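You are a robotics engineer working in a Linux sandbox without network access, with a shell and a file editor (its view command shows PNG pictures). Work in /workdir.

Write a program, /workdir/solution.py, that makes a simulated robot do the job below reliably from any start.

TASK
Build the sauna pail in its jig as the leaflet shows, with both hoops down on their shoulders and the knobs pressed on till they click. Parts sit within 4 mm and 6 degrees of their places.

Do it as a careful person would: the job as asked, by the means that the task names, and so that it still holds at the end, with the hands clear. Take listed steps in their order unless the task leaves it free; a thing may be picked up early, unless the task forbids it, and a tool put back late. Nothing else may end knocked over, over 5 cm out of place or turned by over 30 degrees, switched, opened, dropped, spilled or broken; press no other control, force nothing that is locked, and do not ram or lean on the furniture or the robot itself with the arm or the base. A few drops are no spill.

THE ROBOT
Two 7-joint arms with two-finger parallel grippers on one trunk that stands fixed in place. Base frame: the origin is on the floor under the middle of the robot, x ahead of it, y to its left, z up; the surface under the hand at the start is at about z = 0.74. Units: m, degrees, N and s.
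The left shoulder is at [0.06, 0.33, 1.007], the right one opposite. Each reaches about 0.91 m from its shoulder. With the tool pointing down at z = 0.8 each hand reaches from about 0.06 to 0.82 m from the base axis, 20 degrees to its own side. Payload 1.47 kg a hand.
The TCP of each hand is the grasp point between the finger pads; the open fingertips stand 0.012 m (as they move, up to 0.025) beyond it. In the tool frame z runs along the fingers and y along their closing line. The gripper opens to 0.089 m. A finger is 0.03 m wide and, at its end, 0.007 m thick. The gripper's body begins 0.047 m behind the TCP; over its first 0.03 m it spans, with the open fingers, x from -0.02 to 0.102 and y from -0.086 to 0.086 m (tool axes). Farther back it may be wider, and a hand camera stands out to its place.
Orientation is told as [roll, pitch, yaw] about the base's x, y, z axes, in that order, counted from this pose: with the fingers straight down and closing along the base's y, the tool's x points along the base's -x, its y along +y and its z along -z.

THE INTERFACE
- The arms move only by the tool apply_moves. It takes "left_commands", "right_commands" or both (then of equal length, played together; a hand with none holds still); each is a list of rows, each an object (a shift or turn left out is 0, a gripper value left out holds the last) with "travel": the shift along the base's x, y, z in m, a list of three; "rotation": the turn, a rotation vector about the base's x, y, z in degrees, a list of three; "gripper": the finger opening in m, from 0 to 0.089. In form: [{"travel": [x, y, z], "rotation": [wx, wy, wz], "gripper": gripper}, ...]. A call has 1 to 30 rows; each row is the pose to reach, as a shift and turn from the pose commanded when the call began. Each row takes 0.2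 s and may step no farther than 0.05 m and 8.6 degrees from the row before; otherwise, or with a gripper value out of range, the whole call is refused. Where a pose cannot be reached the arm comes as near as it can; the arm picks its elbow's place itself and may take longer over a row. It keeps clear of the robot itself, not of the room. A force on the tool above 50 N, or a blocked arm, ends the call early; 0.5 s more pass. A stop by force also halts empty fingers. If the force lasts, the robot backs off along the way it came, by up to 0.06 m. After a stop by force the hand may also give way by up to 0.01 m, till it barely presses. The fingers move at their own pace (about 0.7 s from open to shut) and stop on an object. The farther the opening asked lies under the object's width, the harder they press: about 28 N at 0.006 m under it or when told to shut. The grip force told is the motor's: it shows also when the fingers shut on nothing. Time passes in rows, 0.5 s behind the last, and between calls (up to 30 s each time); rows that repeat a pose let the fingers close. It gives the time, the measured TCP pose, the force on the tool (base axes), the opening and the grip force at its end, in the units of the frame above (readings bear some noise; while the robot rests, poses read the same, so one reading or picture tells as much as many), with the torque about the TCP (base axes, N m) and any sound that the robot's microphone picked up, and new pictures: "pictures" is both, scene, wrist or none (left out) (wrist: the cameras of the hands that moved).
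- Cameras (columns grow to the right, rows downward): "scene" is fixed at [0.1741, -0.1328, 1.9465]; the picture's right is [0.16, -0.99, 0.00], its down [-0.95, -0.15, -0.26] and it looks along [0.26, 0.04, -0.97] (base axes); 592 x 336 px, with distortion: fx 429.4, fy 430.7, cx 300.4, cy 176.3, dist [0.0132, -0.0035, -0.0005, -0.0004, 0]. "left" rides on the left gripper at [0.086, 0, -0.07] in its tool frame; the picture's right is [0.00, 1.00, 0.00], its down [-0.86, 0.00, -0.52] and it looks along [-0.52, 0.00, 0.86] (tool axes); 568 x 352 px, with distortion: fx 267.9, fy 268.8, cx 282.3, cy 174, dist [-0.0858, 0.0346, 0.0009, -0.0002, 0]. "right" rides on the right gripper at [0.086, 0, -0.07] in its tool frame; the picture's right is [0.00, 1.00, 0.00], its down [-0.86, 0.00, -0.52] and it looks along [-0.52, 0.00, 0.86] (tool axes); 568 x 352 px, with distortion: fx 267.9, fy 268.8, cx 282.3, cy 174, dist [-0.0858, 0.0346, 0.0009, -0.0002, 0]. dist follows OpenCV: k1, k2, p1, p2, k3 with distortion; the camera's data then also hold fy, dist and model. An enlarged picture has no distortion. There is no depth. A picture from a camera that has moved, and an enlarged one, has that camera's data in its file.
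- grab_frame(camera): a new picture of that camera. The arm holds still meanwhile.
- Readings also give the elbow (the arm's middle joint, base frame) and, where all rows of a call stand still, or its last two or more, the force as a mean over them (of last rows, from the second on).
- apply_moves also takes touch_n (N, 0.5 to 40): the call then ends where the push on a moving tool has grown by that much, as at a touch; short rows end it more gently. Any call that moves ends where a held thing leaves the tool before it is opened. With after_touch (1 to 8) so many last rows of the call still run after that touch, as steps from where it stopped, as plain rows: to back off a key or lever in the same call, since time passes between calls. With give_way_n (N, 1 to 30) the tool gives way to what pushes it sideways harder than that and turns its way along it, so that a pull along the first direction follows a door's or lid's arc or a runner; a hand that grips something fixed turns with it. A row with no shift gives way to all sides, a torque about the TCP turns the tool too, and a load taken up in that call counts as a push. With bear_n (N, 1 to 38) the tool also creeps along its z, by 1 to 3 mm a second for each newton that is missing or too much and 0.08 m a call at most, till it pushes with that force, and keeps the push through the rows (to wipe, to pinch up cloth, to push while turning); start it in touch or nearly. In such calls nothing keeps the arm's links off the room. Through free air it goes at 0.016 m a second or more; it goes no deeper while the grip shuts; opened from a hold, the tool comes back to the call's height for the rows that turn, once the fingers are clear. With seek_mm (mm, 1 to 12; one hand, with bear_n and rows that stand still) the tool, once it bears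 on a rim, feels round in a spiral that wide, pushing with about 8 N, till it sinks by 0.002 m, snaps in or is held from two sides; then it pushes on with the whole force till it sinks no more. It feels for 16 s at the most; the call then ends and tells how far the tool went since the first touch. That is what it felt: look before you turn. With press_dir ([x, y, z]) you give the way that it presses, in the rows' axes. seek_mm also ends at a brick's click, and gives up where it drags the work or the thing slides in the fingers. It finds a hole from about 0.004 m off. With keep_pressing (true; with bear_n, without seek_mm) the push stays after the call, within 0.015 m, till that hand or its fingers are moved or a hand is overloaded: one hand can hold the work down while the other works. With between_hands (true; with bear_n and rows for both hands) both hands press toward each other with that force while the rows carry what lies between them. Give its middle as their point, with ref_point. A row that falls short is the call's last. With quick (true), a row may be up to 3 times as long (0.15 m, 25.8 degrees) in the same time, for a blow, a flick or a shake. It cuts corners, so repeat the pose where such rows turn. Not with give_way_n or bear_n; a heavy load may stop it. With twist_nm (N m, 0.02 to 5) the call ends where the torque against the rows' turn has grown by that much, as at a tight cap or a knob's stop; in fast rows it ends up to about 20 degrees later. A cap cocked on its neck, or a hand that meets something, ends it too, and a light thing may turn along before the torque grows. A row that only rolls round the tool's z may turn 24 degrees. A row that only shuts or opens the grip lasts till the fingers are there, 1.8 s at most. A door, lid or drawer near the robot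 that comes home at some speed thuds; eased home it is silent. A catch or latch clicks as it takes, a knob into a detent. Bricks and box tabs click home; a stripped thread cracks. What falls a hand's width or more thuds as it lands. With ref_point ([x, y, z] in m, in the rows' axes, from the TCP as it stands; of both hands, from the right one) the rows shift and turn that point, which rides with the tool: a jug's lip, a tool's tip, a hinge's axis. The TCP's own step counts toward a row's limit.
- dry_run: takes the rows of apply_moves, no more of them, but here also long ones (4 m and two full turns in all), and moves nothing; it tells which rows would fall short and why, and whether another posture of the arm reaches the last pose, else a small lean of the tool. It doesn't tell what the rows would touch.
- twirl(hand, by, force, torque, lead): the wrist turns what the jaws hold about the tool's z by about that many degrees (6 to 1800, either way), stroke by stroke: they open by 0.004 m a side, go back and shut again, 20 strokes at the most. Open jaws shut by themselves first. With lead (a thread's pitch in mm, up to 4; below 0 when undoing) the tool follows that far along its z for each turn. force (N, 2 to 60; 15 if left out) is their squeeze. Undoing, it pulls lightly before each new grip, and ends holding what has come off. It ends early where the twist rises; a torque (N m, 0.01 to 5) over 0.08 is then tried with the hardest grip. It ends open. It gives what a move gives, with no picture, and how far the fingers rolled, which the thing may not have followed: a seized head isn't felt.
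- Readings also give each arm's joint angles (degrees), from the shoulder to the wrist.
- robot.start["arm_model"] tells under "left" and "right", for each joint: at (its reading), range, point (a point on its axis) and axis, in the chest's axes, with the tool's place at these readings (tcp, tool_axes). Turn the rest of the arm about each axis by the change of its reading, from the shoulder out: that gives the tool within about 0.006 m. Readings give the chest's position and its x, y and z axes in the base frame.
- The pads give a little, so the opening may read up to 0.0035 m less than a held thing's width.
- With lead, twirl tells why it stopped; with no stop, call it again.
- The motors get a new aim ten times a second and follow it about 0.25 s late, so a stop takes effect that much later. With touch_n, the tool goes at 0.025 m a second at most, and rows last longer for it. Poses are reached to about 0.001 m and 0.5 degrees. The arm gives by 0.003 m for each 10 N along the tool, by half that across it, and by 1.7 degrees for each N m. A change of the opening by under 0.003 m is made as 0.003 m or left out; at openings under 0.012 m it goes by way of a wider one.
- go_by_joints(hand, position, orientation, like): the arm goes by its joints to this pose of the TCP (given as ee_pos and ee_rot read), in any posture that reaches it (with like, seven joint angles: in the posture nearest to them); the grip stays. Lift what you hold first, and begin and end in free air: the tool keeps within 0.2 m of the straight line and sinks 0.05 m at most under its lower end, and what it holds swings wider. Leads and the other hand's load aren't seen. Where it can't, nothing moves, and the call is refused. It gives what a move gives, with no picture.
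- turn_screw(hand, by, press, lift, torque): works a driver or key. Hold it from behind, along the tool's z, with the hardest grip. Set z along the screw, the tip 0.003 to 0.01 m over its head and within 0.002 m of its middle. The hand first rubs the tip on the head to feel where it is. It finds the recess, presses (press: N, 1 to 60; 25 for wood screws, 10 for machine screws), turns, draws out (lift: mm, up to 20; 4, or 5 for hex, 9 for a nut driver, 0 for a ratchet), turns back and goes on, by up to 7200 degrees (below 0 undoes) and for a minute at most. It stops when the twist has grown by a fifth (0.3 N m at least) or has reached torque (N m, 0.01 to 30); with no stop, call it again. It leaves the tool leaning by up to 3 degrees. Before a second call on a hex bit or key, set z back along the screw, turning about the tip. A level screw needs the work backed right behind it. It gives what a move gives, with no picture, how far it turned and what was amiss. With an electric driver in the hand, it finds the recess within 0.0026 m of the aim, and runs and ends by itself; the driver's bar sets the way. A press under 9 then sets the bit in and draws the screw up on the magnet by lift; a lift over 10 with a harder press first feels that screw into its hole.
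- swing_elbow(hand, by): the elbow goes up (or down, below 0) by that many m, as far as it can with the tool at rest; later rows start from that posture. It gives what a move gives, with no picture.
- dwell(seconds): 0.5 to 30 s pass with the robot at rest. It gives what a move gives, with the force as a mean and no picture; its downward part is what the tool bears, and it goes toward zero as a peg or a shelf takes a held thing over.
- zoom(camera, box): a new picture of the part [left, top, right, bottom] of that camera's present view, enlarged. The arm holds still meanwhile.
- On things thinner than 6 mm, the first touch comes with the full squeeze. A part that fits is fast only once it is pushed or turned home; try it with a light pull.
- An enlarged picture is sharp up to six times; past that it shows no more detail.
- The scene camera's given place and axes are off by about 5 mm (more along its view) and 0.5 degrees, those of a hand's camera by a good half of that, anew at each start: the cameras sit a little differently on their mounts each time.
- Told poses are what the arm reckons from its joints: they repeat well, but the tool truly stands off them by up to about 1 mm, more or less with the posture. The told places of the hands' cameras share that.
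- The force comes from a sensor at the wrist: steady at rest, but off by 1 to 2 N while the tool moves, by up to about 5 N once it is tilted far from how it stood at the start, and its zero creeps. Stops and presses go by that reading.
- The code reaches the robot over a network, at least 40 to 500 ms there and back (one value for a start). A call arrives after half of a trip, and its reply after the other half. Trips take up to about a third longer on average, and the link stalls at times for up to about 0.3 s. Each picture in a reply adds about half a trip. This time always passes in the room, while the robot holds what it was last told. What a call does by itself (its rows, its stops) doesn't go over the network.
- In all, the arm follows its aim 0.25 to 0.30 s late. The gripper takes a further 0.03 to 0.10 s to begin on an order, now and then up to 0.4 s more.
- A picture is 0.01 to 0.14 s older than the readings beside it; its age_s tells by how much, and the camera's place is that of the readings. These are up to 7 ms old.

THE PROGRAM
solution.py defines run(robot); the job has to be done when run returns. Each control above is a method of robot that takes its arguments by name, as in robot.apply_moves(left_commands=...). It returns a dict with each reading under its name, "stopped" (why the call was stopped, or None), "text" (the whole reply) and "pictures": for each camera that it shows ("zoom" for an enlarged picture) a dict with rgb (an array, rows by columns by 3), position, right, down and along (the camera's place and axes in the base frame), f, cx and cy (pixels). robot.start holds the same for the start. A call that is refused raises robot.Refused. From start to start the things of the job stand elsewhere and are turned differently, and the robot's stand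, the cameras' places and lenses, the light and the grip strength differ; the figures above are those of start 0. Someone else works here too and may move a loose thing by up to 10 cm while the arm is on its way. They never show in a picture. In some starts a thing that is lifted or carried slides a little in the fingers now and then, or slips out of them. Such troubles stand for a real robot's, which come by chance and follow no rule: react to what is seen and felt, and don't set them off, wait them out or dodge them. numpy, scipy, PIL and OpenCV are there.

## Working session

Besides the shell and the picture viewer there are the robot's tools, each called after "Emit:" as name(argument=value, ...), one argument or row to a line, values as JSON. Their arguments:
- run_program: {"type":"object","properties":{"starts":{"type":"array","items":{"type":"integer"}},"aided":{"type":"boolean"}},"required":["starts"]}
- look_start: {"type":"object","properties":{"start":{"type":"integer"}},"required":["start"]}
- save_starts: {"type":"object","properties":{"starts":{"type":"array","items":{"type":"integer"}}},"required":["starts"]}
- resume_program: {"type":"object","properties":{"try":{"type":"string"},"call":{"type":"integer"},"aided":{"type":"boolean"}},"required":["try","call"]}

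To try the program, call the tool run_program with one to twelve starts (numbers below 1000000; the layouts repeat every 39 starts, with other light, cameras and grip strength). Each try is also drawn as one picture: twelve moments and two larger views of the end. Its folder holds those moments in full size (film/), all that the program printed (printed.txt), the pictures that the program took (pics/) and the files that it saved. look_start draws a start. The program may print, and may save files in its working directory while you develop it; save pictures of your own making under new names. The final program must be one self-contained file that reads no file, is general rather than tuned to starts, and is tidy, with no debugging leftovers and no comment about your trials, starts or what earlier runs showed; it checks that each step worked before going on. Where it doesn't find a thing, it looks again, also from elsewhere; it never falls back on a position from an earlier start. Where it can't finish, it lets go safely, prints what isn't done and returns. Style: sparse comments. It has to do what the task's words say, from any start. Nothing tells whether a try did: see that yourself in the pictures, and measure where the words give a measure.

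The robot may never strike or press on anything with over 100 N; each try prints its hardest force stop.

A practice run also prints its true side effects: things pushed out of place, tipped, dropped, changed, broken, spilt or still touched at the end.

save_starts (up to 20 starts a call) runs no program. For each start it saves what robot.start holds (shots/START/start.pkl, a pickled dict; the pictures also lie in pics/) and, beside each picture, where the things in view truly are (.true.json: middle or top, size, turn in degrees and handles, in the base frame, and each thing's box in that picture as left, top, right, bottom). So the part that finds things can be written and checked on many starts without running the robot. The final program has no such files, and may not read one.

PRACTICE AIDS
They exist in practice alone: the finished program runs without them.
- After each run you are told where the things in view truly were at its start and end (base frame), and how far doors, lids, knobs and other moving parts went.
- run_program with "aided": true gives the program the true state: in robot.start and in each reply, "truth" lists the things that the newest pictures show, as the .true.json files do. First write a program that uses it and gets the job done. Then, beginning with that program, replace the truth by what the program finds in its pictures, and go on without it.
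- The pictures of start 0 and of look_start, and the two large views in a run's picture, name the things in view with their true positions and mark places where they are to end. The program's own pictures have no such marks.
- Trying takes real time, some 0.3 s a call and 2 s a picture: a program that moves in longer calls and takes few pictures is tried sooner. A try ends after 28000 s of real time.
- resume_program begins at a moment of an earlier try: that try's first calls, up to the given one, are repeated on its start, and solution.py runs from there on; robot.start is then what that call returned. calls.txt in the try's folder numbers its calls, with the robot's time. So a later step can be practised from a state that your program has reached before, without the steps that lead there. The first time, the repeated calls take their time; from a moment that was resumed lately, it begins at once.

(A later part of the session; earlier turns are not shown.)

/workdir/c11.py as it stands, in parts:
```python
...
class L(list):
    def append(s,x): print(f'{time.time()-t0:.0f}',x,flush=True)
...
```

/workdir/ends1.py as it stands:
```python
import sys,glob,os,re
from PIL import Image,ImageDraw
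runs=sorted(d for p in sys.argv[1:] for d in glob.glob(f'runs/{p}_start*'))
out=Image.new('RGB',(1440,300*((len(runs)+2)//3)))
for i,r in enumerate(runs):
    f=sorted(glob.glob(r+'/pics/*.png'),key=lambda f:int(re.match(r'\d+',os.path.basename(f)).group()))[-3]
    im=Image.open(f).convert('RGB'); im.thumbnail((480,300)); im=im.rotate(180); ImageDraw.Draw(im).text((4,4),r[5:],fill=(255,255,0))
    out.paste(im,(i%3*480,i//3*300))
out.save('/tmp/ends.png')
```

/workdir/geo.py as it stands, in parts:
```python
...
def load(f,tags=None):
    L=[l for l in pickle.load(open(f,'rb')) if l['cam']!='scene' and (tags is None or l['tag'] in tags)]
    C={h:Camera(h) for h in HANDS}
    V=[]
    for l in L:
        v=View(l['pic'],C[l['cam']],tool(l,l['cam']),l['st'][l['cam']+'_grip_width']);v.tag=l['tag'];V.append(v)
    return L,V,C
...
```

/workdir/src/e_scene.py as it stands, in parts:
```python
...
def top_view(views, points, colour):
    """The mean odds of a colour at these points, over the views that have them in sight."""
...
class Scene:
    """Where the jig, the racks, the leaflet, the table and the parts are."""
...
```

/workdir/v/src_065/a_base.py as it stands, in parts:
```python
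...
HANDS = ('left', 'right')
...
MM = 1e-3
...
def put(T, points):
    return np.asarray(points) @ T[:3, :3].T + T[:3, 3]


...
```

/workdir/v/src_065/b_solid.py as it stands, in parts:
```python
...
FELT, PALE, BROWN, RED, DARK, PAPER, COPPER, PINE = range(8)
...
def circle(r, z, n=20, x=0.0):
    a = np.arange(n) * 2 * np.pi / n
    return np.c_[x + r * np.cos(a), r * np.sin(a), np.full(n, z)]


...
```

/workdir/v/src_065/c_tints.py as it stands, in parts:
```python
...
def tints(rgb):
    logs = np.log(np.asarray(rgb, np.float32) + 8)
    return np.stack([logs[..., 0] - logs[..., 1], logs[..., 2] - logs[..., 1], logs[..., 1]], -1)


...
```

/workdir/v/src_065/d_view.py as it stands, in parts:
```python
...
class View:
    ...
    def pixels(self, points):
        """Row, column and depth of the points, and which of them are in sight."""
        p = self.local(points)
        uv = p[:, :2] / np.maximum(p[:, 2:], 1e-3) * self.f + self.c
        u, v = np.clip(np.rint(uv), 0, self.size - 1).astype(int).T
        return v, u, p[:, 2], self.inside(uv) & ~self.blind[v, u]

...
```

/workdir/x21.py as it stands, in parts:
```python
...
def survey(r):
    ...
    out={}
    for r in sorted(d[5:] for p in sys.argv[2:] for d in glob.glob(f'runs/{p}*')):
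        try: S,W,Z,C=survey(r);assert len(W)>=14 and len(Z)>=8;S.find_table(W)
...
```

View /tmp/s.png

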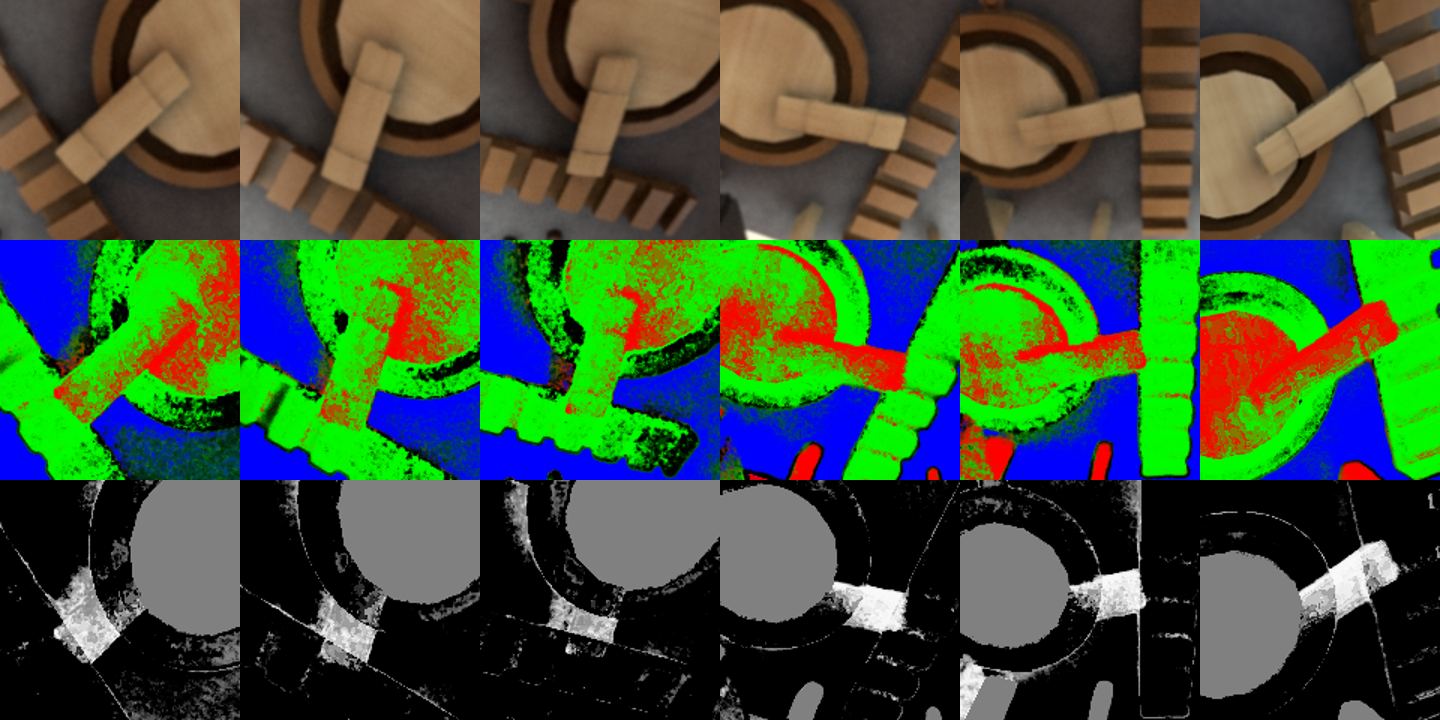

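```bash
cd /workdir && cat src/c_tints.py; cat > x29.py <<'EOF'
from x21 import *
out={}
seen=set()
for r in sorted((d[5:] for p in sys.argv[2:] for d in glob.glob(f'runs/{p}*')),reverse=True):
    if r[4:] in seen: continue
    try:
        cap=[];fj=Scene.find_jig
        Scene.find_jig=lambda s,v:(cap.append(v),fj(s,v))[1]
        S,W,Z,C=survey(r);assert len(W)>=14 and len(Z)>=8
    except Exception as e: continue
    finally: Scene.find_jig=fj
    seen.add(r[4:])
    disc=put(S.jig,np.r_[circle(20,30),circle(40,30),circle(58,30)]*MM);ring=put(S.jig,np.r_[circle(78,29),circle(86,29),circle(94,29)]*MM);rim=put(S.jig,circle(94,28,48)*MM)
    o=[top_view(cap[0],disc,PALE).mean(),top_view(cap[0],ring,BROWN).mean()]
    for h in HANDS:
        V=[v for v in W if v.camera.name==h]
        o+=[top_view(V,disc,BROWN).mean()]
        for P in (disc,rim):
            T=np.concatenate([tints(v.rgb[a[s],b[s]]) for v in V for a,b,_,s in [v.pixels(P)]]);o+=list(np.median(T,0)-C[h].felt)
    out[r]=o
pickle.dump(out,open(sys.argv[1],'wb'))
EOF
export OMP_NUM_THREADS=1 OPENBLAS_NUM_THREADS=1
(python x29.py /tmp/j1.pkl 06 05 & python x29.py /tmp/j2.pkl 04 03 02; wait); python - <<'EOF'
import pickle,numpy as np
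np.set_printoptions(suppress=True,linewidth=200,precision=2)
D={**pickle.load(open('/tmp/j1.pkl','rb')),**pickle.load(open('/tmp/j2.pkl','rb'))}
O=np.array(list(D.values()));print(len(O));print(np.percentile(O,[0,10,50,90,100],axis=0))
for r in sorted(D,key=lambda r:D[r][0])[:12]: print(r,np.array(D[r]))
EOF
```

```text
# ---------------------------------------------------------------- colours

# Log red/green, blue/green and green, less the felt's: class, share, mean, spread, correlations.
TINTS = (
    (FELT, 0.04, (0.020, -0.009, -0.37), (0.022, 0.017, 0.23), (-0.18, -0.55, 0.25)),
    (FELT, 1.46, (0.000, -0.002, 0.03), (0.017, 0.015, 0.27), (-0.08, -0.46, 0.04)),
    (PALE, 0.02, (0.153, -0.227, -0.65), (0.035, 0.066, 0.41), (-0.48, -0.15, -0.55)),
    (PALE, 0.52, (0.185, -0.335, -0.04), (0.033, 0.039, 0.23), (-0.66, -0.42, 0.13)),
    (PALE, 0.46, (0.123, -0.272, 0.44), (0.034, 0.035, 0.16), (-0.67, -0.46, 0.35)),
    (BROWN, 0.39, (0.326, -0.465, -0.75), (0.044, 0.092, 0.26), (-0.84, -0.48, 0.43)),
    (BROWN, 0.13, (0.224, -0.256, -0.54), (0.059, 0.086, 0.35), (-0.92, -0.49, 0.40)),
    (BROWN, 0.48, (0.281, -0.387, -0.09), (0.037, 0.068, 0.21), (-0.83, -0.51, 0.35)),
    (RED, 0.20, (0.579, -0.722, -0.71), (0.035, 0.075, 0.24), (-0.71, -0.33, 0.25)),
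    (RED, 0.23, (0.501, -0.480, -0.72), (0.041, 0.075, 0.22), (-0.74, -0.29, 0.19)),
    (RED, 0.08, (0.400, -0.315, -0.58), (0.053, 0.067, 0.27), (-0.78, -0.34, 0.21)),
    (RED, 0.19, (0.444, -0.483, -0.07), (0.059, 0.095, 0.23), (-0.80, -0.62, 0.31)),
    (DARK, 0.06, (0.279, -0.144, -1.41), (0.063, 0.055, 0.24), (-0.70, -0.34, 0.13)),
    (DARK, 0.19, (0.258, -0.150, -0.54), (0.062, 0.044, 0.32), (-0.85, -0.61, 0.47)),
    (PAPER, 0.05, (0.145, -0.151, -0.15), (0.043, 0.038, 0.19), (-0.66, -0.17, -0.07)),
    (PAPER, 0.20, (0.070, -0.100, 0.30), (0.022, 0.020, 0.19), (-0.52, -0.48, 0.38)),
)
TINT_LOW, TINT_STEP, TINT_BINS = np.float32([-0.3, -1.1, -2.6]), np.float32([0.015, 0.015, 0.1]), (90, 90, 40)


@functools.cache
def tint_table():
    cells = TINT_LOW + np.indices(TINT_BINS).reshape(3, -1).T * TINT_STEP
    odds = np.zeros((6, len(cells)))
    for colour, share, mean, sigma, (a, b, c) in TINTS:
        C = np.array([[1, a, b], [a, 1, c], [b, c, 1]])
        z = (cells - mean) / sigma
        far = (z @ np.linalg.inv(C) * z).sum(1)
        odds[colour] += share / np.prod(sigma) / np.sqrt(np.linalg.det(C)) * (1 + far / 6) ** -4.5
    return (255 * odds / odds.sum(0)).astype(np.uint8)


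def tints(rgb):
    logs = np.log(np.asarray(rgb, np.float32) + 8)
    return np.stack([logs[..., 0] - logs[..., 1], logs[..., 2] - logs[..., 1], logs[..., 1]], -1)


def colour_odds(rgb, felt):
    """How likely (0 to 255) each pixel is of each class of colour; copper glints, and pine in shade looks brown."""
    cell = np.rint((tints(rgb) - felt - TINT_LOW) / TINT_STEP).astype(np.int32)
    odds = tint_table().take(np.ravel_multi_index(np.moveaxis(cell, -1, 0), TINT_BINS, mode='clip'), 1)
    glare = (rgb[..., 0] > 248) & (rgb[..., 1] > 235)
    odds[PALE, glare], odds[PAPER, glare] = 220, np.minimum(odds[PAPER, glare], 150)
    glint = np.uint8(np.clip((rgb[..., 0] - 190) * 8, 0, 255))
    return np.r_[odds, [np.maximum(odds[RED], glint), cv2.add(odds[PALE], odds[BROWN] // 3)]]
116
[[ 0.48  0.5   0.   -0.02 -0.32  0.    0.25 -0.43 -0.5   0.   -0.03 -0.31  0.1   0.23 -0.43 -0.45]
 [ 0.89  0.85  0.    0.06 -0.28  0.38  0.26 -0.41 -0.15  0.    0.03 -0.28  0.41  0.25 -0.41 -0.09]
 [ 0.97  0.91  0.    0.12 -0.27  0.51  0.28 -0.39 -0.03  0.    0.1  -0.26  0.53  0.27 -0.38 -0.01]
 [ 0.97  0.94  0.01  0.14 -0.24  0.56  0.3  -0.36  0.02  0.02  0.14 -0.22  0.61  0.29 -0.35  0.08]
 [ 0.97  0.95  0.5   0.22 -0.18  0.61  0.35 -0.33  0.07  0.66  0.23 -0.1   0.66  0.35 -0.31  0.12]]
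062_start403 [ 0.48  0.5   0.5   0.22 -0.32  0.01  0.35 -0.37 -0.5   0.66  0.23 -0.31  0.1   0.35 -0.39 -0.43]
037_start274 [ 0.64  0.85  0.05  0.14 -0.28  0.32  0.28 -0.41 -0.07  0.05  0.13 -0.27  0.38  0.28 -0.43  0.02]
028_start196 [ 0.67  0.88  0.05  0.14 -0.29  0.34  0.29 -0.4  -0.1   0.05  0.14 -0.28  0.31  0.28 -0.42 -0.07]
059_start391 [ 0.67  0.8   0.04  0.15 -0.29  0.24  0.29 -0.37 -0.28  0.04  0.14 -0.29  0.31  0.29 -0.4  -0.06]
053_start352 [ 0.67  0.87  0.04  0.15 -0.29  0.36  0.31 -0.43 -0.02  0.06  0.14 -0.28  0.38  0.28 -0.42  0.01]
054_start364 [ 0.72  0.58  0.3   0.21 -0.32  0.    0.33 -0.36 -0.46  0.41  0.21 -0.31  0.1   0.31 -0.35 -0.45]
065_start417 [ 0.81  0.72  0.14  0.19 -0.31  0.23  0.3  -0.33 -0.35  0.06  0.18 -0.3   0.37  0.31 -0.36 -0.19]
064_start413 [ 0.82  0.65  0.14  0.18 -0.29  0.21  0.31 -0.34 -0.28  0.07  0.17 -0.31  0.44  0.32 -0.39 -0.13]
063_start408 [ 0.84  0.92  0.   -0.02 -0.23  0.5   0.26 -0.37  0.    0.    0.01 -0.21  0.54  0.25 -0.35 -0.01]
030_start272 [ 0.85  0.89  0.    0.1  -0.25  0.46  0.26 -0.37 -0.09  0.    0.05 -0.18  0.45  0.27 -0.4  -0.01]
055_start370 [ 0.88  0.87  0.05  0.18 -0.31  0.25  0.31 -0.36 -0.25  0.04  0.16 -0.3   0.4   0.28 -0.33 -0.08]
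041_start329 [ 0.88  0.87  0.    0.02 -0.22  0.4   0.26 -0.39 -0.15  0.01  0.02 -0.22  0.31  0.24 -0.35 -0.28]
```

```bash
cd /workdir && ls && cat fin.sh && diff -r src v/src_065; wc -l src/*.py solution.py
```

```text
both.sh
both7.sh
c1.py
c10.py
c11.py
c2.py
c3.py
c4.py
c5.py
c6.py
c7.py
c8.py
c9.py
cal.pkl
col.pkl
dev.py
devlib.py
e1.py
e2.py
ed.py
ends.py
ends1.py
exp.py
feat.pkl
feat2.pkl
fin.sh
geo.py
jigs.pkl
mk.sh
mont.py
off3.pkl
off3b.pkl
ov.py
par.sh
pics
pl.py
rect.py
runs
sh.py
shots
solution.py
src
st.py
start0
t1.py
t10.py
t11.py
t12.py
t13.py
t14.py
t15.py
t16.py
t17.py
t18.py
t19.py
t2.py
t20.py
t21.py
t3.py
t4.py
t5.py
t6.py
t7.py
t8.py
t9.py
train.py
tx.py
v
x1.py
x10.py
x11.py
x12.py
x13.py
x14.py
x15.py
x16.py
x17.py
x18.py
x19.py
x2.py
x20.py
x21.py
x22.py
x23.py
x24.py
x25.py
x26.py
x27.py
x28.py
x29.py
x3.py
x4.py
x5.py
x6.py
x7.py
x8.py
x9.py
cd /workdir; cat src/*.py | grep -v '# DEV' > solution.py; python -c "import solution"
diff -r src/e_scene.py v/src_065/e_scene.py
384,385c384
<             least = -1.2 if thing.kind == 'knob' else -0.5      # a knob takes on the bar's colour
<             if self.see_through(thing, near) > 0.04 if thing.kind == 'short' else thing.cover < least:
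---
>             if self.see_through(thing, near) > 0.04 if thing.kind == 'short' else thing.cover < -0.5:
   171 src/a_base.py
    99 src/b_solid.py
    81 src/c_parts.py
    51 src/c_tints.py
   259 src/d_view.py
   525 src/e_scene.py
   135 src/f_rig.py
   432 src/g_plan.py
   140 src/h_look.py
   254 src/i_hand.py
   364 src/j_job.py
  2474 solution.py
  4985 total
```

```bash
cd /workdir && cat src/e_scene.py
```

```text
# ---------------------------------------------------------------- finding things

KIT = {'short': 12, 'tall': 2, 'wide': 1, 'narrow': 1, 'bar': 1, 'knob': 2}
STAVES, HOOPS = ('short', 'tall'), ('wide', 'narrow')
FREE = (5, 5, 5, 6, 6, 6)
VOXEL = 0.004
HALF_TURNS = (np.eye(3), rz(180), rx(180), ry(180))


def top_view(views, points, colour):
    """The mean odds of a colour at these points, over the views that have them in sight."""
    total, count = np.zeros(points.shape[:-1]).ravel(), 0.05
    for view in views:
        v, u, _, seen = view.pixels(points.reshape(-1, 3))
        total, count = total + view.odds[colour][v, u] / 255 * seen, count + seen
    return (total / count).reshape(points.shape[:-1]).astype(np.float32)


def nearest_views(thing, views, count):
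    points = thing.skin()[::20]
    worth = [view.shows(thing, points).mean() * np.sqrt(view.f[0]) / np.linalg.norm(view.T[:3, 3] - thing.middle)
             for view in views]
    return [views[i] for i in np.argsort(worth)[::-1][:count] if worth[i] > 0]


def flipped(thing, R):
    middle = thing.solid.middle
    return Thing(thing.kind, thing.T @ pose(middle - R @ middle, R))


def frame_about(axis):
    """A rotation whose z is this axis and whose x points as far up as it can."""
    y = unit(np.cross(axis, UP) + [1e-6, 0, 0])
    return np.array([np.cross(y, axis), y, axis]).T


def tilt(T):
    return np.degrees(np.arccos(np.clip(T[2, 2], -1, 1)))


def lowest(T, solid):
    return put(T, solid.corners)[:, 2].min()


def levelled(T):
    return pose(T[:3, 3], rz(heading(T[:2, 0] + [T[1, 1], -T[0, 1]])))


def fits(thing, place, within=3.0):
    """Whether a part sits in a place of the pail, to so many mm; a hoop's whole rim has to be down."""
    T, middle = inv(place) @ thing.T, thing.solid.middle
    off = np.linalg.norm(put(T, middle) - middle) / MM
    if thing.kind in HOOPS:
        return off < within and T[2, 3] / MM + HOOP_RADIUS[thing.kind] * np.radians(tilt(T)) < within + 0.5
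    yaw = 0 if thing.kind == 'knob' else wrap(heading(T[:, 0]), 180 if thing.kind == 'bar' else 360)
    return off < within and max(tilt(T), abs(yaw)) < 1.5 * within


def bore_vote(knob, view):
    """One if the view shows the knob's bore where it should, minus one if it doesn't, zero if it can't tell."""
    rings = put(knob.T, np.array([circle(r, 0) for r in (1.5, 7.5)]) * MM)
    if unit(knob.T[:3, 3] - view.T[:3, 3]) @ knob.T[:3, 2] < 0.35 or not view.shows(knob, rings[0]).all():
        return 0
    bore, face = sample(view.rgb, view.project(rings)).sum(-1)
    return 1 if np.median(bore) < 0.7 * np.percentile(face, 25) else -1


def best_fit(kind, starts, views, leeway, favour=0.02):
    """The best of the fits from these poses, with some favour for the first."""
    guesses = [Thing(kind, T) for T in starts]
    for guess in guesses:
        guess.quality = refine([guess], views, leeway, (3, 2, 1), guess.T)
    return max(guesses, key=lambda guess: guess.quality + favour * (guess is guesses[0]))


class Scene:
    """Where the jig, the racks, the leaflet, the table and the parts are."""

    def __init__(self):
        self.outline = None
        self.fixtures, self.built, self.loose = [], [], []
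        self.blocked, self.noticed = [], []
        self.random = np.random.default_rng(1)

    @property
    def things(self):
        return self.fixtures + self.built + self.loose

    @property
    def jig(self):
        return self.fixtures[0].T

    @property
    def table(self):
        return self.jig[2, 3]

    def slot(self, k):
        return self.jig @ pose(R=rz(90 + k * PITCH)) @ pose(np.array([APOTHEM, 0, GROOVE_FLOOR]) * MM)

    def slot_of(self, stave):
        return self.slot(round((heading(put(inv(self.jig), stave.T[:3, 3])) - 90) / PITCH))

    def variant(self, loose, built=None):
        """The scene as it would be with other parts."""
        scene = copy.copy(self)
        scene.loose, scene.built = loose, built or self.built
        return scene

    def stage(self, views):
        return [view.stage(self.things) for view in views]

    def find_jig(self, views):
        """A pale disc in a brown ring."""
        points = grid((0.1, 0.95), (-0.6, 0.6), TABLE + 0.029, 0.004)
        r = np.hypot(*np.mgrid[-25:26, -25:26]) * 4
        disc, ring = (np.float32(mask / mask.sum()) for mask in (r < 64, (r > 73) & (r < 98)))
        score = np.minimum(cv2.filter2D(top_view(views, points, PALE), -1, disc),
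                           cv2.filter2D(top_view(views, points, BROWN), -1, ring))
        if score.max() < 0.45:
            return False
        self.fixtures = [Thing(kind, pose([*points.reshape(-1, 3)[score.argmax(), :2], TABLE])) for kind in JIG]
        self.fit_jig(views, (12, 8, 5), (), 0)
        return True

    def fit_jig(self, views, reaches, cameras, yaw=3):
        fitted = [thing for thing in self.fixtures if thing.kind in ('base', 'rim', 'rack')]
        refine(fitted, self.stage(views), (10, 10, 0, 0, 0, yaw), reaches, self.jig, cameras, 100)
        self.fixtures[2].T = self.jig

    def find_racks(self, views):
        """Long brown blocks near the jig, with felt around them."""
        step, (x, y) = 0.004, self.jig[:2, 3]
        points = grid((x - 0.36, x + 0.36), (y - 0.5, y + 0.5), self.table + 0.02, step)
        brown = (top_view(views, points, BROWN) - top_view(views, points, FELT))
        brown *= flat_distance(points, self.jig[:3, 3]) > 0.108
        cells = np.stack(np.mgrid[-48:49, -48:49], -1) * step
        yaws, scores = np.arange(-90, 90, 2.0), []
        for yaw in yaws:
            out = (np.abs(cells @ rz(yaw)[:2, :2]) - SOLIDS['rack'].corners.max(0)[:2]).max(-1)
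            block, border = (mask / mask.sum() for mask in (out < 0, (out > 0.004) & (out < 0.025)))
            scores.append(cv2.filter2D(brown, -1, np.float32(block - 0.7 * border), borderType=0))
        scores = np.array(scores)
        scores *= np.minimum(1, self.inset(points) / 0.03).clip(0)
        for _ in range(2):
            k, i, j = np.unravel_index(scores.argmax(), scores.shape)
            T = pose([*points[i, j, :2], self.table], rz(yaws[k]))
            if scores[k, i, j] > 0.45:
                racks = [Thing('rack', T @ pose([slide, 0, 0])) for slide in (0, -0.008, 0.008)]
                merits = [refine([rack], self.stage(views), (6, 6, 0, 0, 0, 3), (6, 3, 2)) for rack in racks]
                self.fixtures.append(racks[np.argmax(merits)])
            scores[:, (np.abs(put(inv(T), points)[..., :2]) < (0.3, 0.06)).all(-1)] = 0

    def find_heading(self, views):
        """The base's corners give the jig's heading up to a stave's width; the racks along it tell which one holds."""
        base = self.fixtures[0]
        rough = [heading(thing.T[:, 0]) for thing in self.fixtures if thing.kind == 'rack'] or [0.0]
        turned = [Thing('base', pose(base.T[:3, 3], rz(np.mean(rough) + yaw))) for yaw in np.arange(-12, 13, 4.0)]
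        merits = [refine([thing], self.stage(views), (0.5, 0.5, 0, 0, 0, 3), (2, 1.5), thing.T) for thing in turned]
        yaw = np.mean(rough) + wrap(heading(turned[np.argmax(merits)].T[:, 0]) - np.mean(rough), PITCH)
        self.fixtures[:3] = [Thing(kind, pose(base.T[:3, 3], rz(yaw))) for kind in JIG]

    def find_table(self, views):
        """Patches of sunlit floor pass for felt, so the near edge is where the felt stops spanning the table."""
        points = grid((0.0, 1.3), (-1.2, 1.2), self.table, 0.008)
        felt = ndimage.binary_opening(top_view(views, points, FELT) > 0.62, iterations=2)
        labels, _ = ndimage.label(felt)
        abreast = np.abs(put(inv(self.jig), points)[..., 0]) < 0.1
        sizes = np.bincount(labels[abreast & felt])
        spots = put(inv(self.jig), points[np.isin(labels, np.flatnonzero(sizes > 0.1 * sizes.max()))])
        xs = np.arange(-0.12, -0.7, -0.002)
        spans = (np.abs(spots[:, :1] - xs) < 0.008).sum(0)
        edge = xs[np.argmax(spans < 0.4 * np.maximum.accumulate(spans))]
        low, high = np.percentile(spots[spots[:, 0] > edge, :2], [0.3, 99.7], axis=0)
        self.outline = low, high

    def inset(self, points):
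        """How far inside the table's edge these points are."""
        spots = put(inv(self.jig), points)[..., :2]
        return np.minimum(spots - self.outline[0], self.outline[1] - spots).min(-1)

    def find_leaflet(self, views):
        """A leaning sheet beyond the jig: white, or brownish in shade."""
        s, t = (a.ravel() for a in np.meshgrid(np.arange(-0.17, 0.6, 0.06), np.arange(-0.27, 0.28, 0.02)))
        points = s[:, None] * SOLIDS['leaflet'].corners[4] * [1, 0, 1] + t[:, None] * [0, 1, 0]
        points[:, 2] = np.maximum(points[:, 2], 0)
        sign = np.where((s > 0) & (np.abs(t) < 0.214), 1.0, -1.5)
        best = self.jig @ pose([0.26, 0, 0])
        for dx, dy, yaw in ((0.02, 0.04, 0), (0.005, 0.01, 4), (0.002, 0.003, 1)):
            poses = [best @ pose([i * dx, j * dy, 0], rz(k * yaw))
                     for i, j, k in itertools.product(range(-5, 6), range(-5, 6), range(-2, 3) if yaw else [0])]
            spots = np.array([put(T, points) for T in poses])
            best = poses[((top_view(views, spots, PAPER) + top_view(views, spots, BROWN)) @ sign).argmax()]
        self.fixtures.append(Thing('leaflet', best))

    def evidence(self, view):
        """Per pixel, how much better a pale, red or dark thing would account for it than the staged things do."""
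        expected = np.array([thing.solid.colour for thing in view.staged] + [FELT], np.uint8)[view.label]
        expected[(view.label < 0) & (self.inset(self.ground(view)) < 0)] = PAPER
        odds = view.odds * np.float32(1 / 255)
        fitting = [odds[FELT], odds[PALE], odds[BROWN] + 0.3 * odds[DARK], odds[RED], odds[DARK] + odds[RED],
                   odds[PAPER] + odds[FELT] + 0.5 * (odds[PALE] + odds[RED] + odds[DARK])]
        fit = np.max([cv2.dilate(np.uint8(expected == c), None) * fitting[c] for c in range(6)], 0)
        fit = np.maximum(fit, odds[FELT])
        gains = [np.log((mine + 0.05) / (fit + 0.05))
                 for mine in (odds[PALE], cv2.dilate(odds[RED], None), odds[DARK] + 0.3 * odds[RED])]
        return {colour: np.minimum(gain, 2 * gain) for colour, gain in zip((PALE, RED, DARK), gains)}

    def changed(self, view):
        """What in this view isn't as it was thought to be, if anything. Each spot is reported only once."""
        def news(spots, least):
            if self.noticed:
                spots = spots[cKDTree(self.noticed).query(spots)[0] > 0.02]
            self.noticed += list(spots) if len(spots) >= least else []
            return len(spots) >= least

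        view.stage(self.things)
        for thing in self.loose:
            felt, hidden = view.felt[view.area(thing)], view.blind[view.label == view.staged.index(thing)].sum()
            in_sight = len(felt) > max(hidden, 200 if thing.kind in HOOPS else 40)
            if in_sight and felt.mean() > 0.6 and news(thing.middle[None], 1):
                return f'a {NAMES[thing.kind]} is gone'
        ground = self.ground(view)
        bare = (view.label < 0) & ~view.blind & (view.rgb[..., 2] < 235) & (self.inset(ground) > 0.02)
        bare = cv2.erode(np.uint8(bare), None, iterations=4) & (put(inv(self.fixtures[-1].T), ground)[..., 0] < -0.03)
        strange = cv2.erode(bare & np.uint8(view.odds[PALE] // 2 + view.odds[RED] // 2 > 100), None)
        if news(ground[strange > 0], 150):
            return 'something has turned up'

    def ground(self, view):
        """Where each pixel's ray meets the table's plane."""
        x, y = view.rays((0, 0), view.size)
        ray = np.stack(np.broadcast_arrays(x, y, np.float32(1)), -1) @ view.T[:3, :3].T.astype(np.float32)
        return view.T[:3, 3] + ray * ((self.table - view.T[2, 3]) / np.minimum(ray[..., 2:], -1e-3))

    def volumes(self, views):
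        """The mean evidence for each colour in a grid of voxels over the table."""
        origin, shape = self.jig[:3, 3] + [-0.34, -0.66, VOXEL / 2], (175, 330, 52)
        total, count = np.zeros((shape[2], *shape[:2], 3), np.float32), np.full((shape[2], *shape[:2]), 1.5, np.float32)
        i, j = np.indices(shape[:2], np.float32)
        for view in self.stage(views):
            limit = np.where(view.blind, 0, np.minimum(view.depth, 9)).astype(np.float32)
            view.gains = self.evidence(view)
            layers = cv2.merge([*view.gains.values(), limit])
            K = np.array([[view.f[0], 0, view.c[0]], [0, view.f[1], view.c[1]], [0, 0, 1]])
            P = K @ inv(view.T)[:3]
            for k in range(shape[2]):
                H = np.c_[P[:, 1] * VOXEL, P[:, 0] * VOXEL, P @ [*origin + UP * k * VOXEL, 1]]
                layer = cv2.warpPerspective(layers, H, shape[1::-1], flags=cv2.WARP_INVERSE_MAP | cv2.INTER_NEAREST)
                depth = np.float32(H[2, 0]) * j + np.float32(H[2, 1]) * i + np.float32(H[2, 2])
                seen = (depth > 0.05) & (depth < layer[..., 3])
                total[k] += layer[..., :3] * seen[..., None]
                count[k] += seen
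        return {colour: Volume(origin, (total[..., n] / count).transpose(1, 2, 0))
                for n, colour in enumerate((PALE, RED, DARK))}

    def missing(self):
        kinds = [thing.kind for thing in self.built + self.loose]
        return [kind for kind, count in KIT.items() for _ in range(count - kinds.count(kind))]

    def find_parts(self, views):
        """Adds the parts that these views show and that aren't known yet, then reconsiders the doubtful ones."""
        known, tried = list(self.loose), []
        for _ in range(3):
            before = len(self.loose)
            for colour, volume in self.volumes(views).items():
                failures = 0
                while failures < 2 + 8 * any(SOLIDS[kind].colour == colour for kind in self.missing()):
                    seed = volume.seed()
                    if seed is None:
                        break
                    if any(colour == c and np.linalg.norm(seed - p) < 0.01 for c, p in tried):
                        continue
                    thing = self.part_at(seed, [k for k in KIT if SOLIDS[k].colour == colour], volume, views)
                    if thing:
                        volume.clear(thing)
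                        self.loose.append(thing)
                        self.stage(views)
                    else:
                        failures += 1
                        tried.append((colour, seed))
                        volume.doubt(seed)
            for thing in self.loose[before:]:
                if tilt(thing.T) > 1 or thing.quality < 0.3:
                    self.reconsider(thing, views)
            if len(self.loose) == before:
                break
        for kind, count in KIT.items():
            rivals = [thing for thing in self.loose if thing.kind == kind]
            rivals.sort(key=lambda thing: -(thing in known) - thing.quality * thing.cover)
            for thing in rivals[count - sum(t.kind == kind for t in self.built):]:
                print('surplus', thing.kind, thing.middle.round(3), round(tilt(thing.T)), thing.quality, thing.cover)  # DEV
                self.loose.remove(thing)

    def across_jig(self):
        return [thing for thing in self.loose if flat_distance(thing.skin(), self.jig[:3, 3]).min() < 0.092]

    def encircles(self, hoop):
        return flat_distance(hoop.middle, self.jig[:3, 3]) < 0.015 and hoop.middle[2] < self.table + 0.135

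    def cover(self, thing, views):
        """How well the colours in these views bear a part out; pine in the sun comes out white."""
        for view in views:
            view.gains = self.evidence(view.stage([other for other in self.things if other is not thing]))
            view.gains[PALE][view.rgb.min(-1) > 225] = 0.6
        gain, area = np.sum([view.gain(thing) for view in views] + [(0, 1e-9)], 0)
        return gain / area

    def see_through(self, thing, views):
        """The share of a part's pixels that show the felt instead; pale wood in shade passes for brown."""
        felt = [view.felt[view.area(thing)] for view in self.stage(views)]
        return np.concatenate(felt + [[False]]).mean()

    def recheck(self, thing, views):
        """Fits a loose part afresh to some close views."""
        self.stage(views)
        if thing.kind == 'knob':
            self.settle_knob(thing, views)
        else:
            thing.quality = self.settle(thing, views, (3, 2, 1))
        if thing.kind in STAVES and lowest(thing.T, thing.solid) < self.table - MM:
            self.unsink(thing, views)
        thing.cover = self.cover(thing, views)

    def unsink(self, stave, views):
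        """Views from one side tell little of depth, so a stave that seems sunk into the table is laid on it."""
        up = max((stave.T[:3, :3] @ R[2] for R in LYING), key=lambda up: up[2])
        T = pose(stave.middle, turn(np.degrees(np.cross(up, UP)))) @ shifted(stave.T, -stave.middle)
        rise = self.table - lowest(T, stave.solid)
        if up[2] > 0.985 and -0.001 < rise < 0.01:
            stave.T = shifted(T, rise * UP)
            stave.quality = refine([stave], views, (4, 4, 0.2, 0.2, 0.2, 5), (3, 2, 1))

    def settle_knob(self, knob, views):
        """A knob may stand, lie on its side or rest on its dome; its outline and its dark bore tell which."""
        def fitted(R):
            T = pose(knob.middle - R @ knob.solid.middle, R)
            guess = Thing('knob', shifted(T, (lowest(knob.T, knob.solid) - lowest(T, knob.solid)) * UP))
            for view in views:
                view.stage([other for other in self.things if other is not knob] + [guess])
            quality = refine([guess], views, (5, 5, 1, 0, 0, 12 * (abs(R[2, 2]) < 0.95)), (3, 2, 1, 0.6))
            return quality * 1.2 ** sum(bore_vote(guess, view) for view in views), quality, guess.T

        turns = [rz(yaw) @ ry(-lean) for lean in KNOB_LEANS for yaw in range(0, 360, 30 if lean % 180 else 360)]
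        now, other = fitted(knob.T[:3, :3]), max(map(fitted, turns), key=lambda fit: fit[0])
        _, knob.quality, knob.T = other if other[0] > 1.06 * now[0] else now
        print('  knob', round(tilt(knob.T)))  # DEV

    def follow(self, thing, views):
        """Fits a part that was slid along the table, and may have lagged or turned."""
        guesses = [Thing(thing.kind, pose(thing.middle + [x, y, 0], rz(yaw)) @ shifted(thing.T, -thing.middle))
                   for x, y, yaw in itertools.product((0, 0.008, -0.008), (0, 0.008, -0.008), (0, 9, -9, 18, -18))]
        for view in views:
            view.stage([other for other in self.things if other is not thing])
        thing.T = max(guesses, key=lambda guess: refine([guess], views, (6, 6, 0.5, 1, 1, 8), (6, 4, 2, 1))).T

    def measure_built(self, views, close=True):
        """Fits each part of the pail to the views, and forgets those that they don't show."""
        for view in self.stage(views) if close else ():
            rim = Thing('rim', self.jig)
            view.stage([thing for thing in self.things if thing.kind != 'rim'] + [rim])
            refine([rim], [view], (1, 1, 0, 0, 0, 0), (2, 1), most=300)
            view.told = self.jig @ inv(rim.T) @ view.told
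            view.patches.clear()
        for thing in list(self.built):
            near = nearest_views(thing, self.stage(views), 6)
            for view in near:
                view.stage([other for other in self.things if other is not thing])
            if thing.kind in STAVES:
                leeway, pivot = (0.5, 0.7, 0.7, 1.2, 1.5, 1), self.slot_of(thing) @ pose(0.012 * UP)
                leans = 0, 1.4, -1.4, -3.5, *range(4, 19, 2)
                starts = [pivot @ pose(R=ry(lean)) @ pose(-0.012 * UP) for lean in leans]
                best = best_fit(thing.kind, starts[:3], near, leeway)
                if best.quality < 0.25:
                    best = best_fit(thing.kind, [best.T] + starts[3:], near, (1.5, 1, 1, 2, 2, 2), 0.08)
            elif thing.kind in HOOPS and thing.seated and not close:
                best = thing
            else:
                cocked = [pose(0.007 * UP, turn(axis)) for axis in circle(5, 0, 6) if thing.kind in HOOPS]
                best = best_fit(thing.kind, [thing.T] + [thing.T @ T for T in cocked], near, (1.5, 1.5, 4, 3, 3, 1))
            thing.T, thing.quality = best.T, best.quality
            thing.cover = self.cover(thing, near)
            least = -1.2 if thing.kind == 'knob' else -0.5      # a knob takes on the bar's colour
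            if self.see_through(thing, near) > 0.04 if thing.kind == 'short' else thing.cover < least:
                print('dropping', thing.kind, thing.quality, thing.cover)  # DEV
                self.built.remove(thing)
        self.stage(views)

    def part_at(self, seed, kinds, volume, views):
        """The part that best accounts for the evidence around this point, if any does."""
        found = [(*volume.search(kind, volume.guesses(kind, seed, self.table, self.random), self.random), kind)
                 for kind in kinds]
        guesses = []
        for score, T, kind in found:
            if score > max(0.2, 0.7 * max(f[0] for f in found)):
                guesses += [Thing(kind, volume.search(kind, flipped(Thing(kind, T), R).T[None], self.random, 0.4)[1])
                            for R in HALF_TURNS[:4 if kind in STAVES else 1]]
                guesses += self.rest_poses(Thing(kind, T))
        thing = guesses and self.best_of(guesses, views)
        if thing:
            core = put(thing.T, thing.solid.core)
            shared = max((other.solid.distance(put(inv(other.T), core)) < 0).mean() for other in self.things)
            if thing.quality > 0.18 and thing.cover > 0.3 and shared < 0.15 and not self.printed(thing):
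                return thing

    def printed(self, thing):
        """Whether this is only a picture on the leaflet, or something behind it."""
        spots = [put(inv(other.T), thing.middle) for other in self.fixtures if other.kind == 'leaflet']
        return any(x > 0.566 * z - 0.008 and abs(y) < 0.24 for x, y, z in spots)

    def rest_poses(self, thing):
        """The ways that a part near this pose could stand or lie."""
        axis, middle = thing.T[:3, 0 if thing.kind == 'bar' else 2], thing.middle
        if thing.kind == 'bar':
            turns = [frame_about(axis) @ ry(-90) @ rx(roll) for roll in (90, 180)]
        elif thing.kind in STAVES and abs(axis[2]) < 0.9:
            turns = [frame_about(way * axis) @ rz(roll) for way in (1, -1) for roll in (0, 180)]
        else:
            upright = [levelled(flipped(thing, R).T)[:3, :3] for R in HALF_TURNS[2 * (axis[2] < 0):][:2]]
            return [Thing(thing.kind, pose([*(middle - R @ thing.solid.middle)[:2], self.table], R))
                    for R in upright[:1 + (thing.kind in STAVES)]]
        return [Thing(thing.kind, pose(middle - R @ thing.solid.middle, R)) for R in turns]

    def reconsider(self, thing, views):
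        """Tries the other ways that a part could lie, given all the rest."""
        self.loose.remove(thing)
        near = self.stage(nearest_views(thing, views, 8))
        for view in near:
            view.gains = self.evidence(view)
        best = self.best_of([Thing(thing.kind, thing.T)] + self.rest_poses(thing), near)
        if thing.kind in STAVES and tilt(best.T) > 20:
            slides = [Thing(best.kind, best.T @ pose(slide * UP)) for slide in (0, -0.025, -0.012, 0.012, 0.025)]
            best = self.best_of(slides, near)
            best = self.best_of([flipped(best, R @ rz(roll)) for R in HALF_TURNS for roll in (0, 90)], near)
            best = self.best_of([Thing(best.kind, best.T @ pose([x, y, 0])) for x, y in
                                 ((0, 0), (0.007, 0), (-0.007, 0), (0, 0.008), (0, -0.008))], near)
        thing.T, thing.quality, thing.cover = best.T, best.quality, best.cover
        self.loose.append(thing)
        self.stage(views)

    def best_of(self, guesses, views, reaches=(6, 4, 2.5, 1.5)):
        near = nearest_views(guesses[0], views, 8)
        worth = []
        for thing in guesses:
            thing.quality = self.settle(thing, near, reaches)
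            gain, area = np.sum([view.gain(thing) for view in near] + [(0, 1e-9)], 0)
            sunk = self.table - lowest(thing.T, thing.solid)
            thing.cover = gain / area
            likely = 0.5 if thing.kind not in STAVES and tilt(thing.T) > 1 else 0.7 if sunk > 0.004 else 1
            worth.append(likely * thing.quality * max(gain, 0))
        return guesses[np.argmax(worth)]

    def settle(self, thing, views, reaches):
        """Fits a loose part to the views; one that all but stands on the table is stood on it."""
        if thing.kind not in STAVES and thing.T[2, 2] < -0.7:
            thing.T = flipped(thing, rx(180)).T
        standing = tilt(thing.T) < 0.5 and abs(thing.T[2, 3] - self.table) < MM
        quality = refine([thing], views, (5, 5, 0.2, 0, 0, 6) if standing else FREE, reaches)
        if tilt(thing.T) < 2.5 and abs(thing.T[2, 3] - self.table) < 0.004:
            middle, thing.T = thing.middle, levelled(thing.T)
            thing.T[:3, 3] += np.r_[(middle - thing.middle)[:2], self.table - thing.T[2, 3]]
            quality = 1.1 * refine([thing], views, (3, 3, 0.2, 0, 0, 5), reaches[-2:])
        return quality


class Volume:
    """Evidence for one colour, voxel by voxel."""

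    def __init__(self, origin, values):
        self.origin, self.values = origin, np.ascontiguousarray(np.maximum(values, -1.5))
        self.cells = np.argwhere(self.values > 0.5)
        self.density = ndimage.uniform_filter(np.maximum(self.values, 0), 3)[tuple(self.cells.T)] - 0.3

    def seed(self):
        """The densest spot that hasn't been handed out yet."""
        if len(self.cells) and self.density.max() > 0:
            cell = self.cells[self.density.argmax()]
            self.density[np.abs(self.cells - cell).max(1) < 5] = 0
            return self.origin + cell * VOXEL

    def doubt(self, seed):
        """Puts off the spots round a seed that came to nothing."""
        self.density[np.linalg.norm(self.origin + self.cells * VOXEL - seed, axis=1) < 0.07] *= 0.5

    def clear(self, thing):
        points = put(inv(thing.T), self.origin + self.cells * VOXEL)
        near = np.flatnonzero(np.linalg.norm(points - thing.solid.middle, axis=1) < thing.solid.radius + 0.02)
        distance = thing.solid.distance(points[near])
        self.density[near[distance < 0.008]] = 0
        self.values[tuple(self.cells[near[distance < 0.003]].T)] = -0.5

    def score(self, points, poses):
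        cells = (poses[:, :3, :3] @ points.T + (poses[:, :3, 3] - self.origin)[..., None]) / VOXEL
        cells = np.rint(cells).astype(np.int32).transpose(1, 0, 2)
        values = self.values.take(np.ravel_multi_index(cells, self.values.shape, mode='clip'))
        return np.where(cells[2] < 0, -1.5, values).mean(1)

    def guesses(self, kind, seed, table, random, n=3000):
        """Poses through the seed: a third standing on the table, a third lying flat, a third any way."""
        core = SOLIDS[kind].core
        poses = np.tile(np.eye(4), (n, 1, 1))
        angles = np.c_[random.choice([0, 90, 180], n), np.full(n, 90 * (kind in STAVES)), random.uniform(0, 360, n)]
        angles[::3, :2] = 0
        angles[1::3, :2] = random.normal(0, 8, (n // 3, 2)) if kind in HOOPS else random.uniform(0, 360, (n // 3, 2))
        poses[:, :3, :3] = Rotation.from_euler('zyz', angles, degrees=True).as_matrix()
        poses[:, :3, 3] = seed - np.einsum('nij,nj->ni', poses[:, :3, :3], core[random.integers(len(core), size=n)])
        poses[::3, 2, 3] = table
        return poses

    def search(self, kind, poses, random, boldness=1.0):
        """The best score and pose that a random search from these poses finds."""
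        solid = SOLIDS[kind]
        scores = self.score(solid.core[::3], poses)
        for size in boldness * np.array([1, 0.8, 0.6, 0.45, 0.3, 0.2, 0.15]):
            parents = np.repeat(poses[np.argsort(scores)[-10:]], 40 if len(poses) > 1 else 400, 0)
            steps = np.tile(np.eye(4), (len(parents), 1, 1))
            angles = random.normal(0, size, (len(parents), 3)) * ([8, 8, 25] if kind in STAVES else [8, 6, 8])
            steps[:, :3, :3] = Rotation.from_rotvec(angles, degrees=True).as_matrix()
            steps[:, :3, 3] = random.normal(0, 0.006 * size, (len(parents), 3))
            steps[:, :3, 3] += solid.middle - steps[:, :3, :3] @ solid.middle
            steps[::40] = np.eye(4)
            poses = parents @ steps
            scores = self.score(solid.core, poses)
        return scores.max(), poses[scores.argmax()]
```

```bash
cd /workdir && cat x29.py; grep -n "find_jig" -B12 -A22 src/h_look.py; python ends1.py 065
```

```text
from x21 import *
out={}
seen=set()
for r in sorted((d[5:] for p in sys.argv[2:] for d in glob.glob(f'runs/{p}*')),reverse=True):
    if r[4:] in seen: continue
    try:
        cap=[];fj=Scene.find_jig
        Scene.find_jig=lambda s,v:(cap.append(v),fj(s,v))[1]
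        S,W,Z,C=survey(r);assert len(W)>=14 and len(Z)>=8
    except Exception as e: continue
    finally: Scene.find_jig=fj
    seen.add(r[4:])
    disc=put(S.jig,np.r_[circle(20,30),circle(40,30),circle(58,30)]*MM);ring=put(S.jig,np.r_[circle(78,29),circle(86,29),circle(94,29)]*MM);rim=put(S.jig,circle(94,28,48)*MM)
    o=[top_view(cap[0],disc,PALE).mean(),top_view(cap[0],ring,BROWN).mean()]
    for h in HANDS:
        V=[v for v in W if v.camera.name==h]
        o+=[top_view(V,disc,BROWN).mean()]
        for P in (disc,rim):
            T=np.concatenate([tints(v.rgb[a[s],b[s]]) for v in V for a,b,_,s in [v.pixels(P)]]);o+=list(np.median(T,0)-C[h].felt)
    out[r]=o
pickle.dump(out,open(sys.argv[1],'wb'))
74-        for T, q, ok in zip(tools, *arm.postures(tools)):
75-            corners = put(T, gripper(0.089).corners)
76-            apart = flat_distance(corners, arm.point[0]).min()
77-            if ok and arm.slack(q) > 10 and corners[:, 2].min() > CEILING - 0.009 and apart > 0.14:
78-                try:
79-                    self.travel(hand, T, q)
80-                except Mishap:
81-                    continue
82-                self.rig.rest()
83-                return True
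84-        return False
85-
86:    def find_jig(self):
87-        views = []
88-        for hand, eye, target in (('left', (0.33, 0, 1.25), (0.5, -0.07)), ('left', (0.5, 0.12, 1.22), (0.5, -0.07)),
89-                                  ('left', (0.4, 0.3, 1.25), (0.5, 0.25)), ('right', (0.4, -0.3, 1.25), (0.5, -0.3)),
90-                                  ('right', (0.55, -0.1, 1.2), (0.65, 0))):
91-            if self.look(hand, np.array(eye), (*target, TABLE)):
92-                views.append(self.rig.picture(hand))
93:            if len(views) > 1 and self.scene.find_jig(views):
94-                return
95-        raise Mishap('the jig was not found')
96-
97-    def survey(self, turned, more=False):
98-        """Pictures from all round, afresh or in addition to the last ones. The first also set the cameras right."""
99-        rig, scene = self.rig, self.scene
100-        first, centre = scene.outline is None, scene.jig[:3, 3]
101-        ring = centre + np.r_[circle(105, 0), circle(105, 32)] * MM
102-        self.views, close = self.views if more else [], []
103-        for hand in sorted(HANDS, key=lambda hand: hand in self.parked):
104-            mirror = np.array([1, SIDE[hand], 1])
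105-            if rig.opening(hand) < 0.08:
106-                self.rise(hand)
107-                rig.grip(hand, 0.089)
108-            for k, (eye, target) in enumerate(SURVEY):
109-                target = np.array([*target, 0])
110-                if self.look(hand, centre + mirror * (target + rz(turned) @ (eye - target)), centre + mirror * target):
111-                    self.views.append(rig.picture(hand))
112-                    if first and k in (0, 5):
113-                        close.append(rig.picture(hand, ring))
114-            for angle in (-130, -40, 50, 140) if first else ():
115-                if self.look(hand, centre + mirror * (rz(angle) @ [0.13, 0, 0.365]), centre + 0.03 * UP):
```

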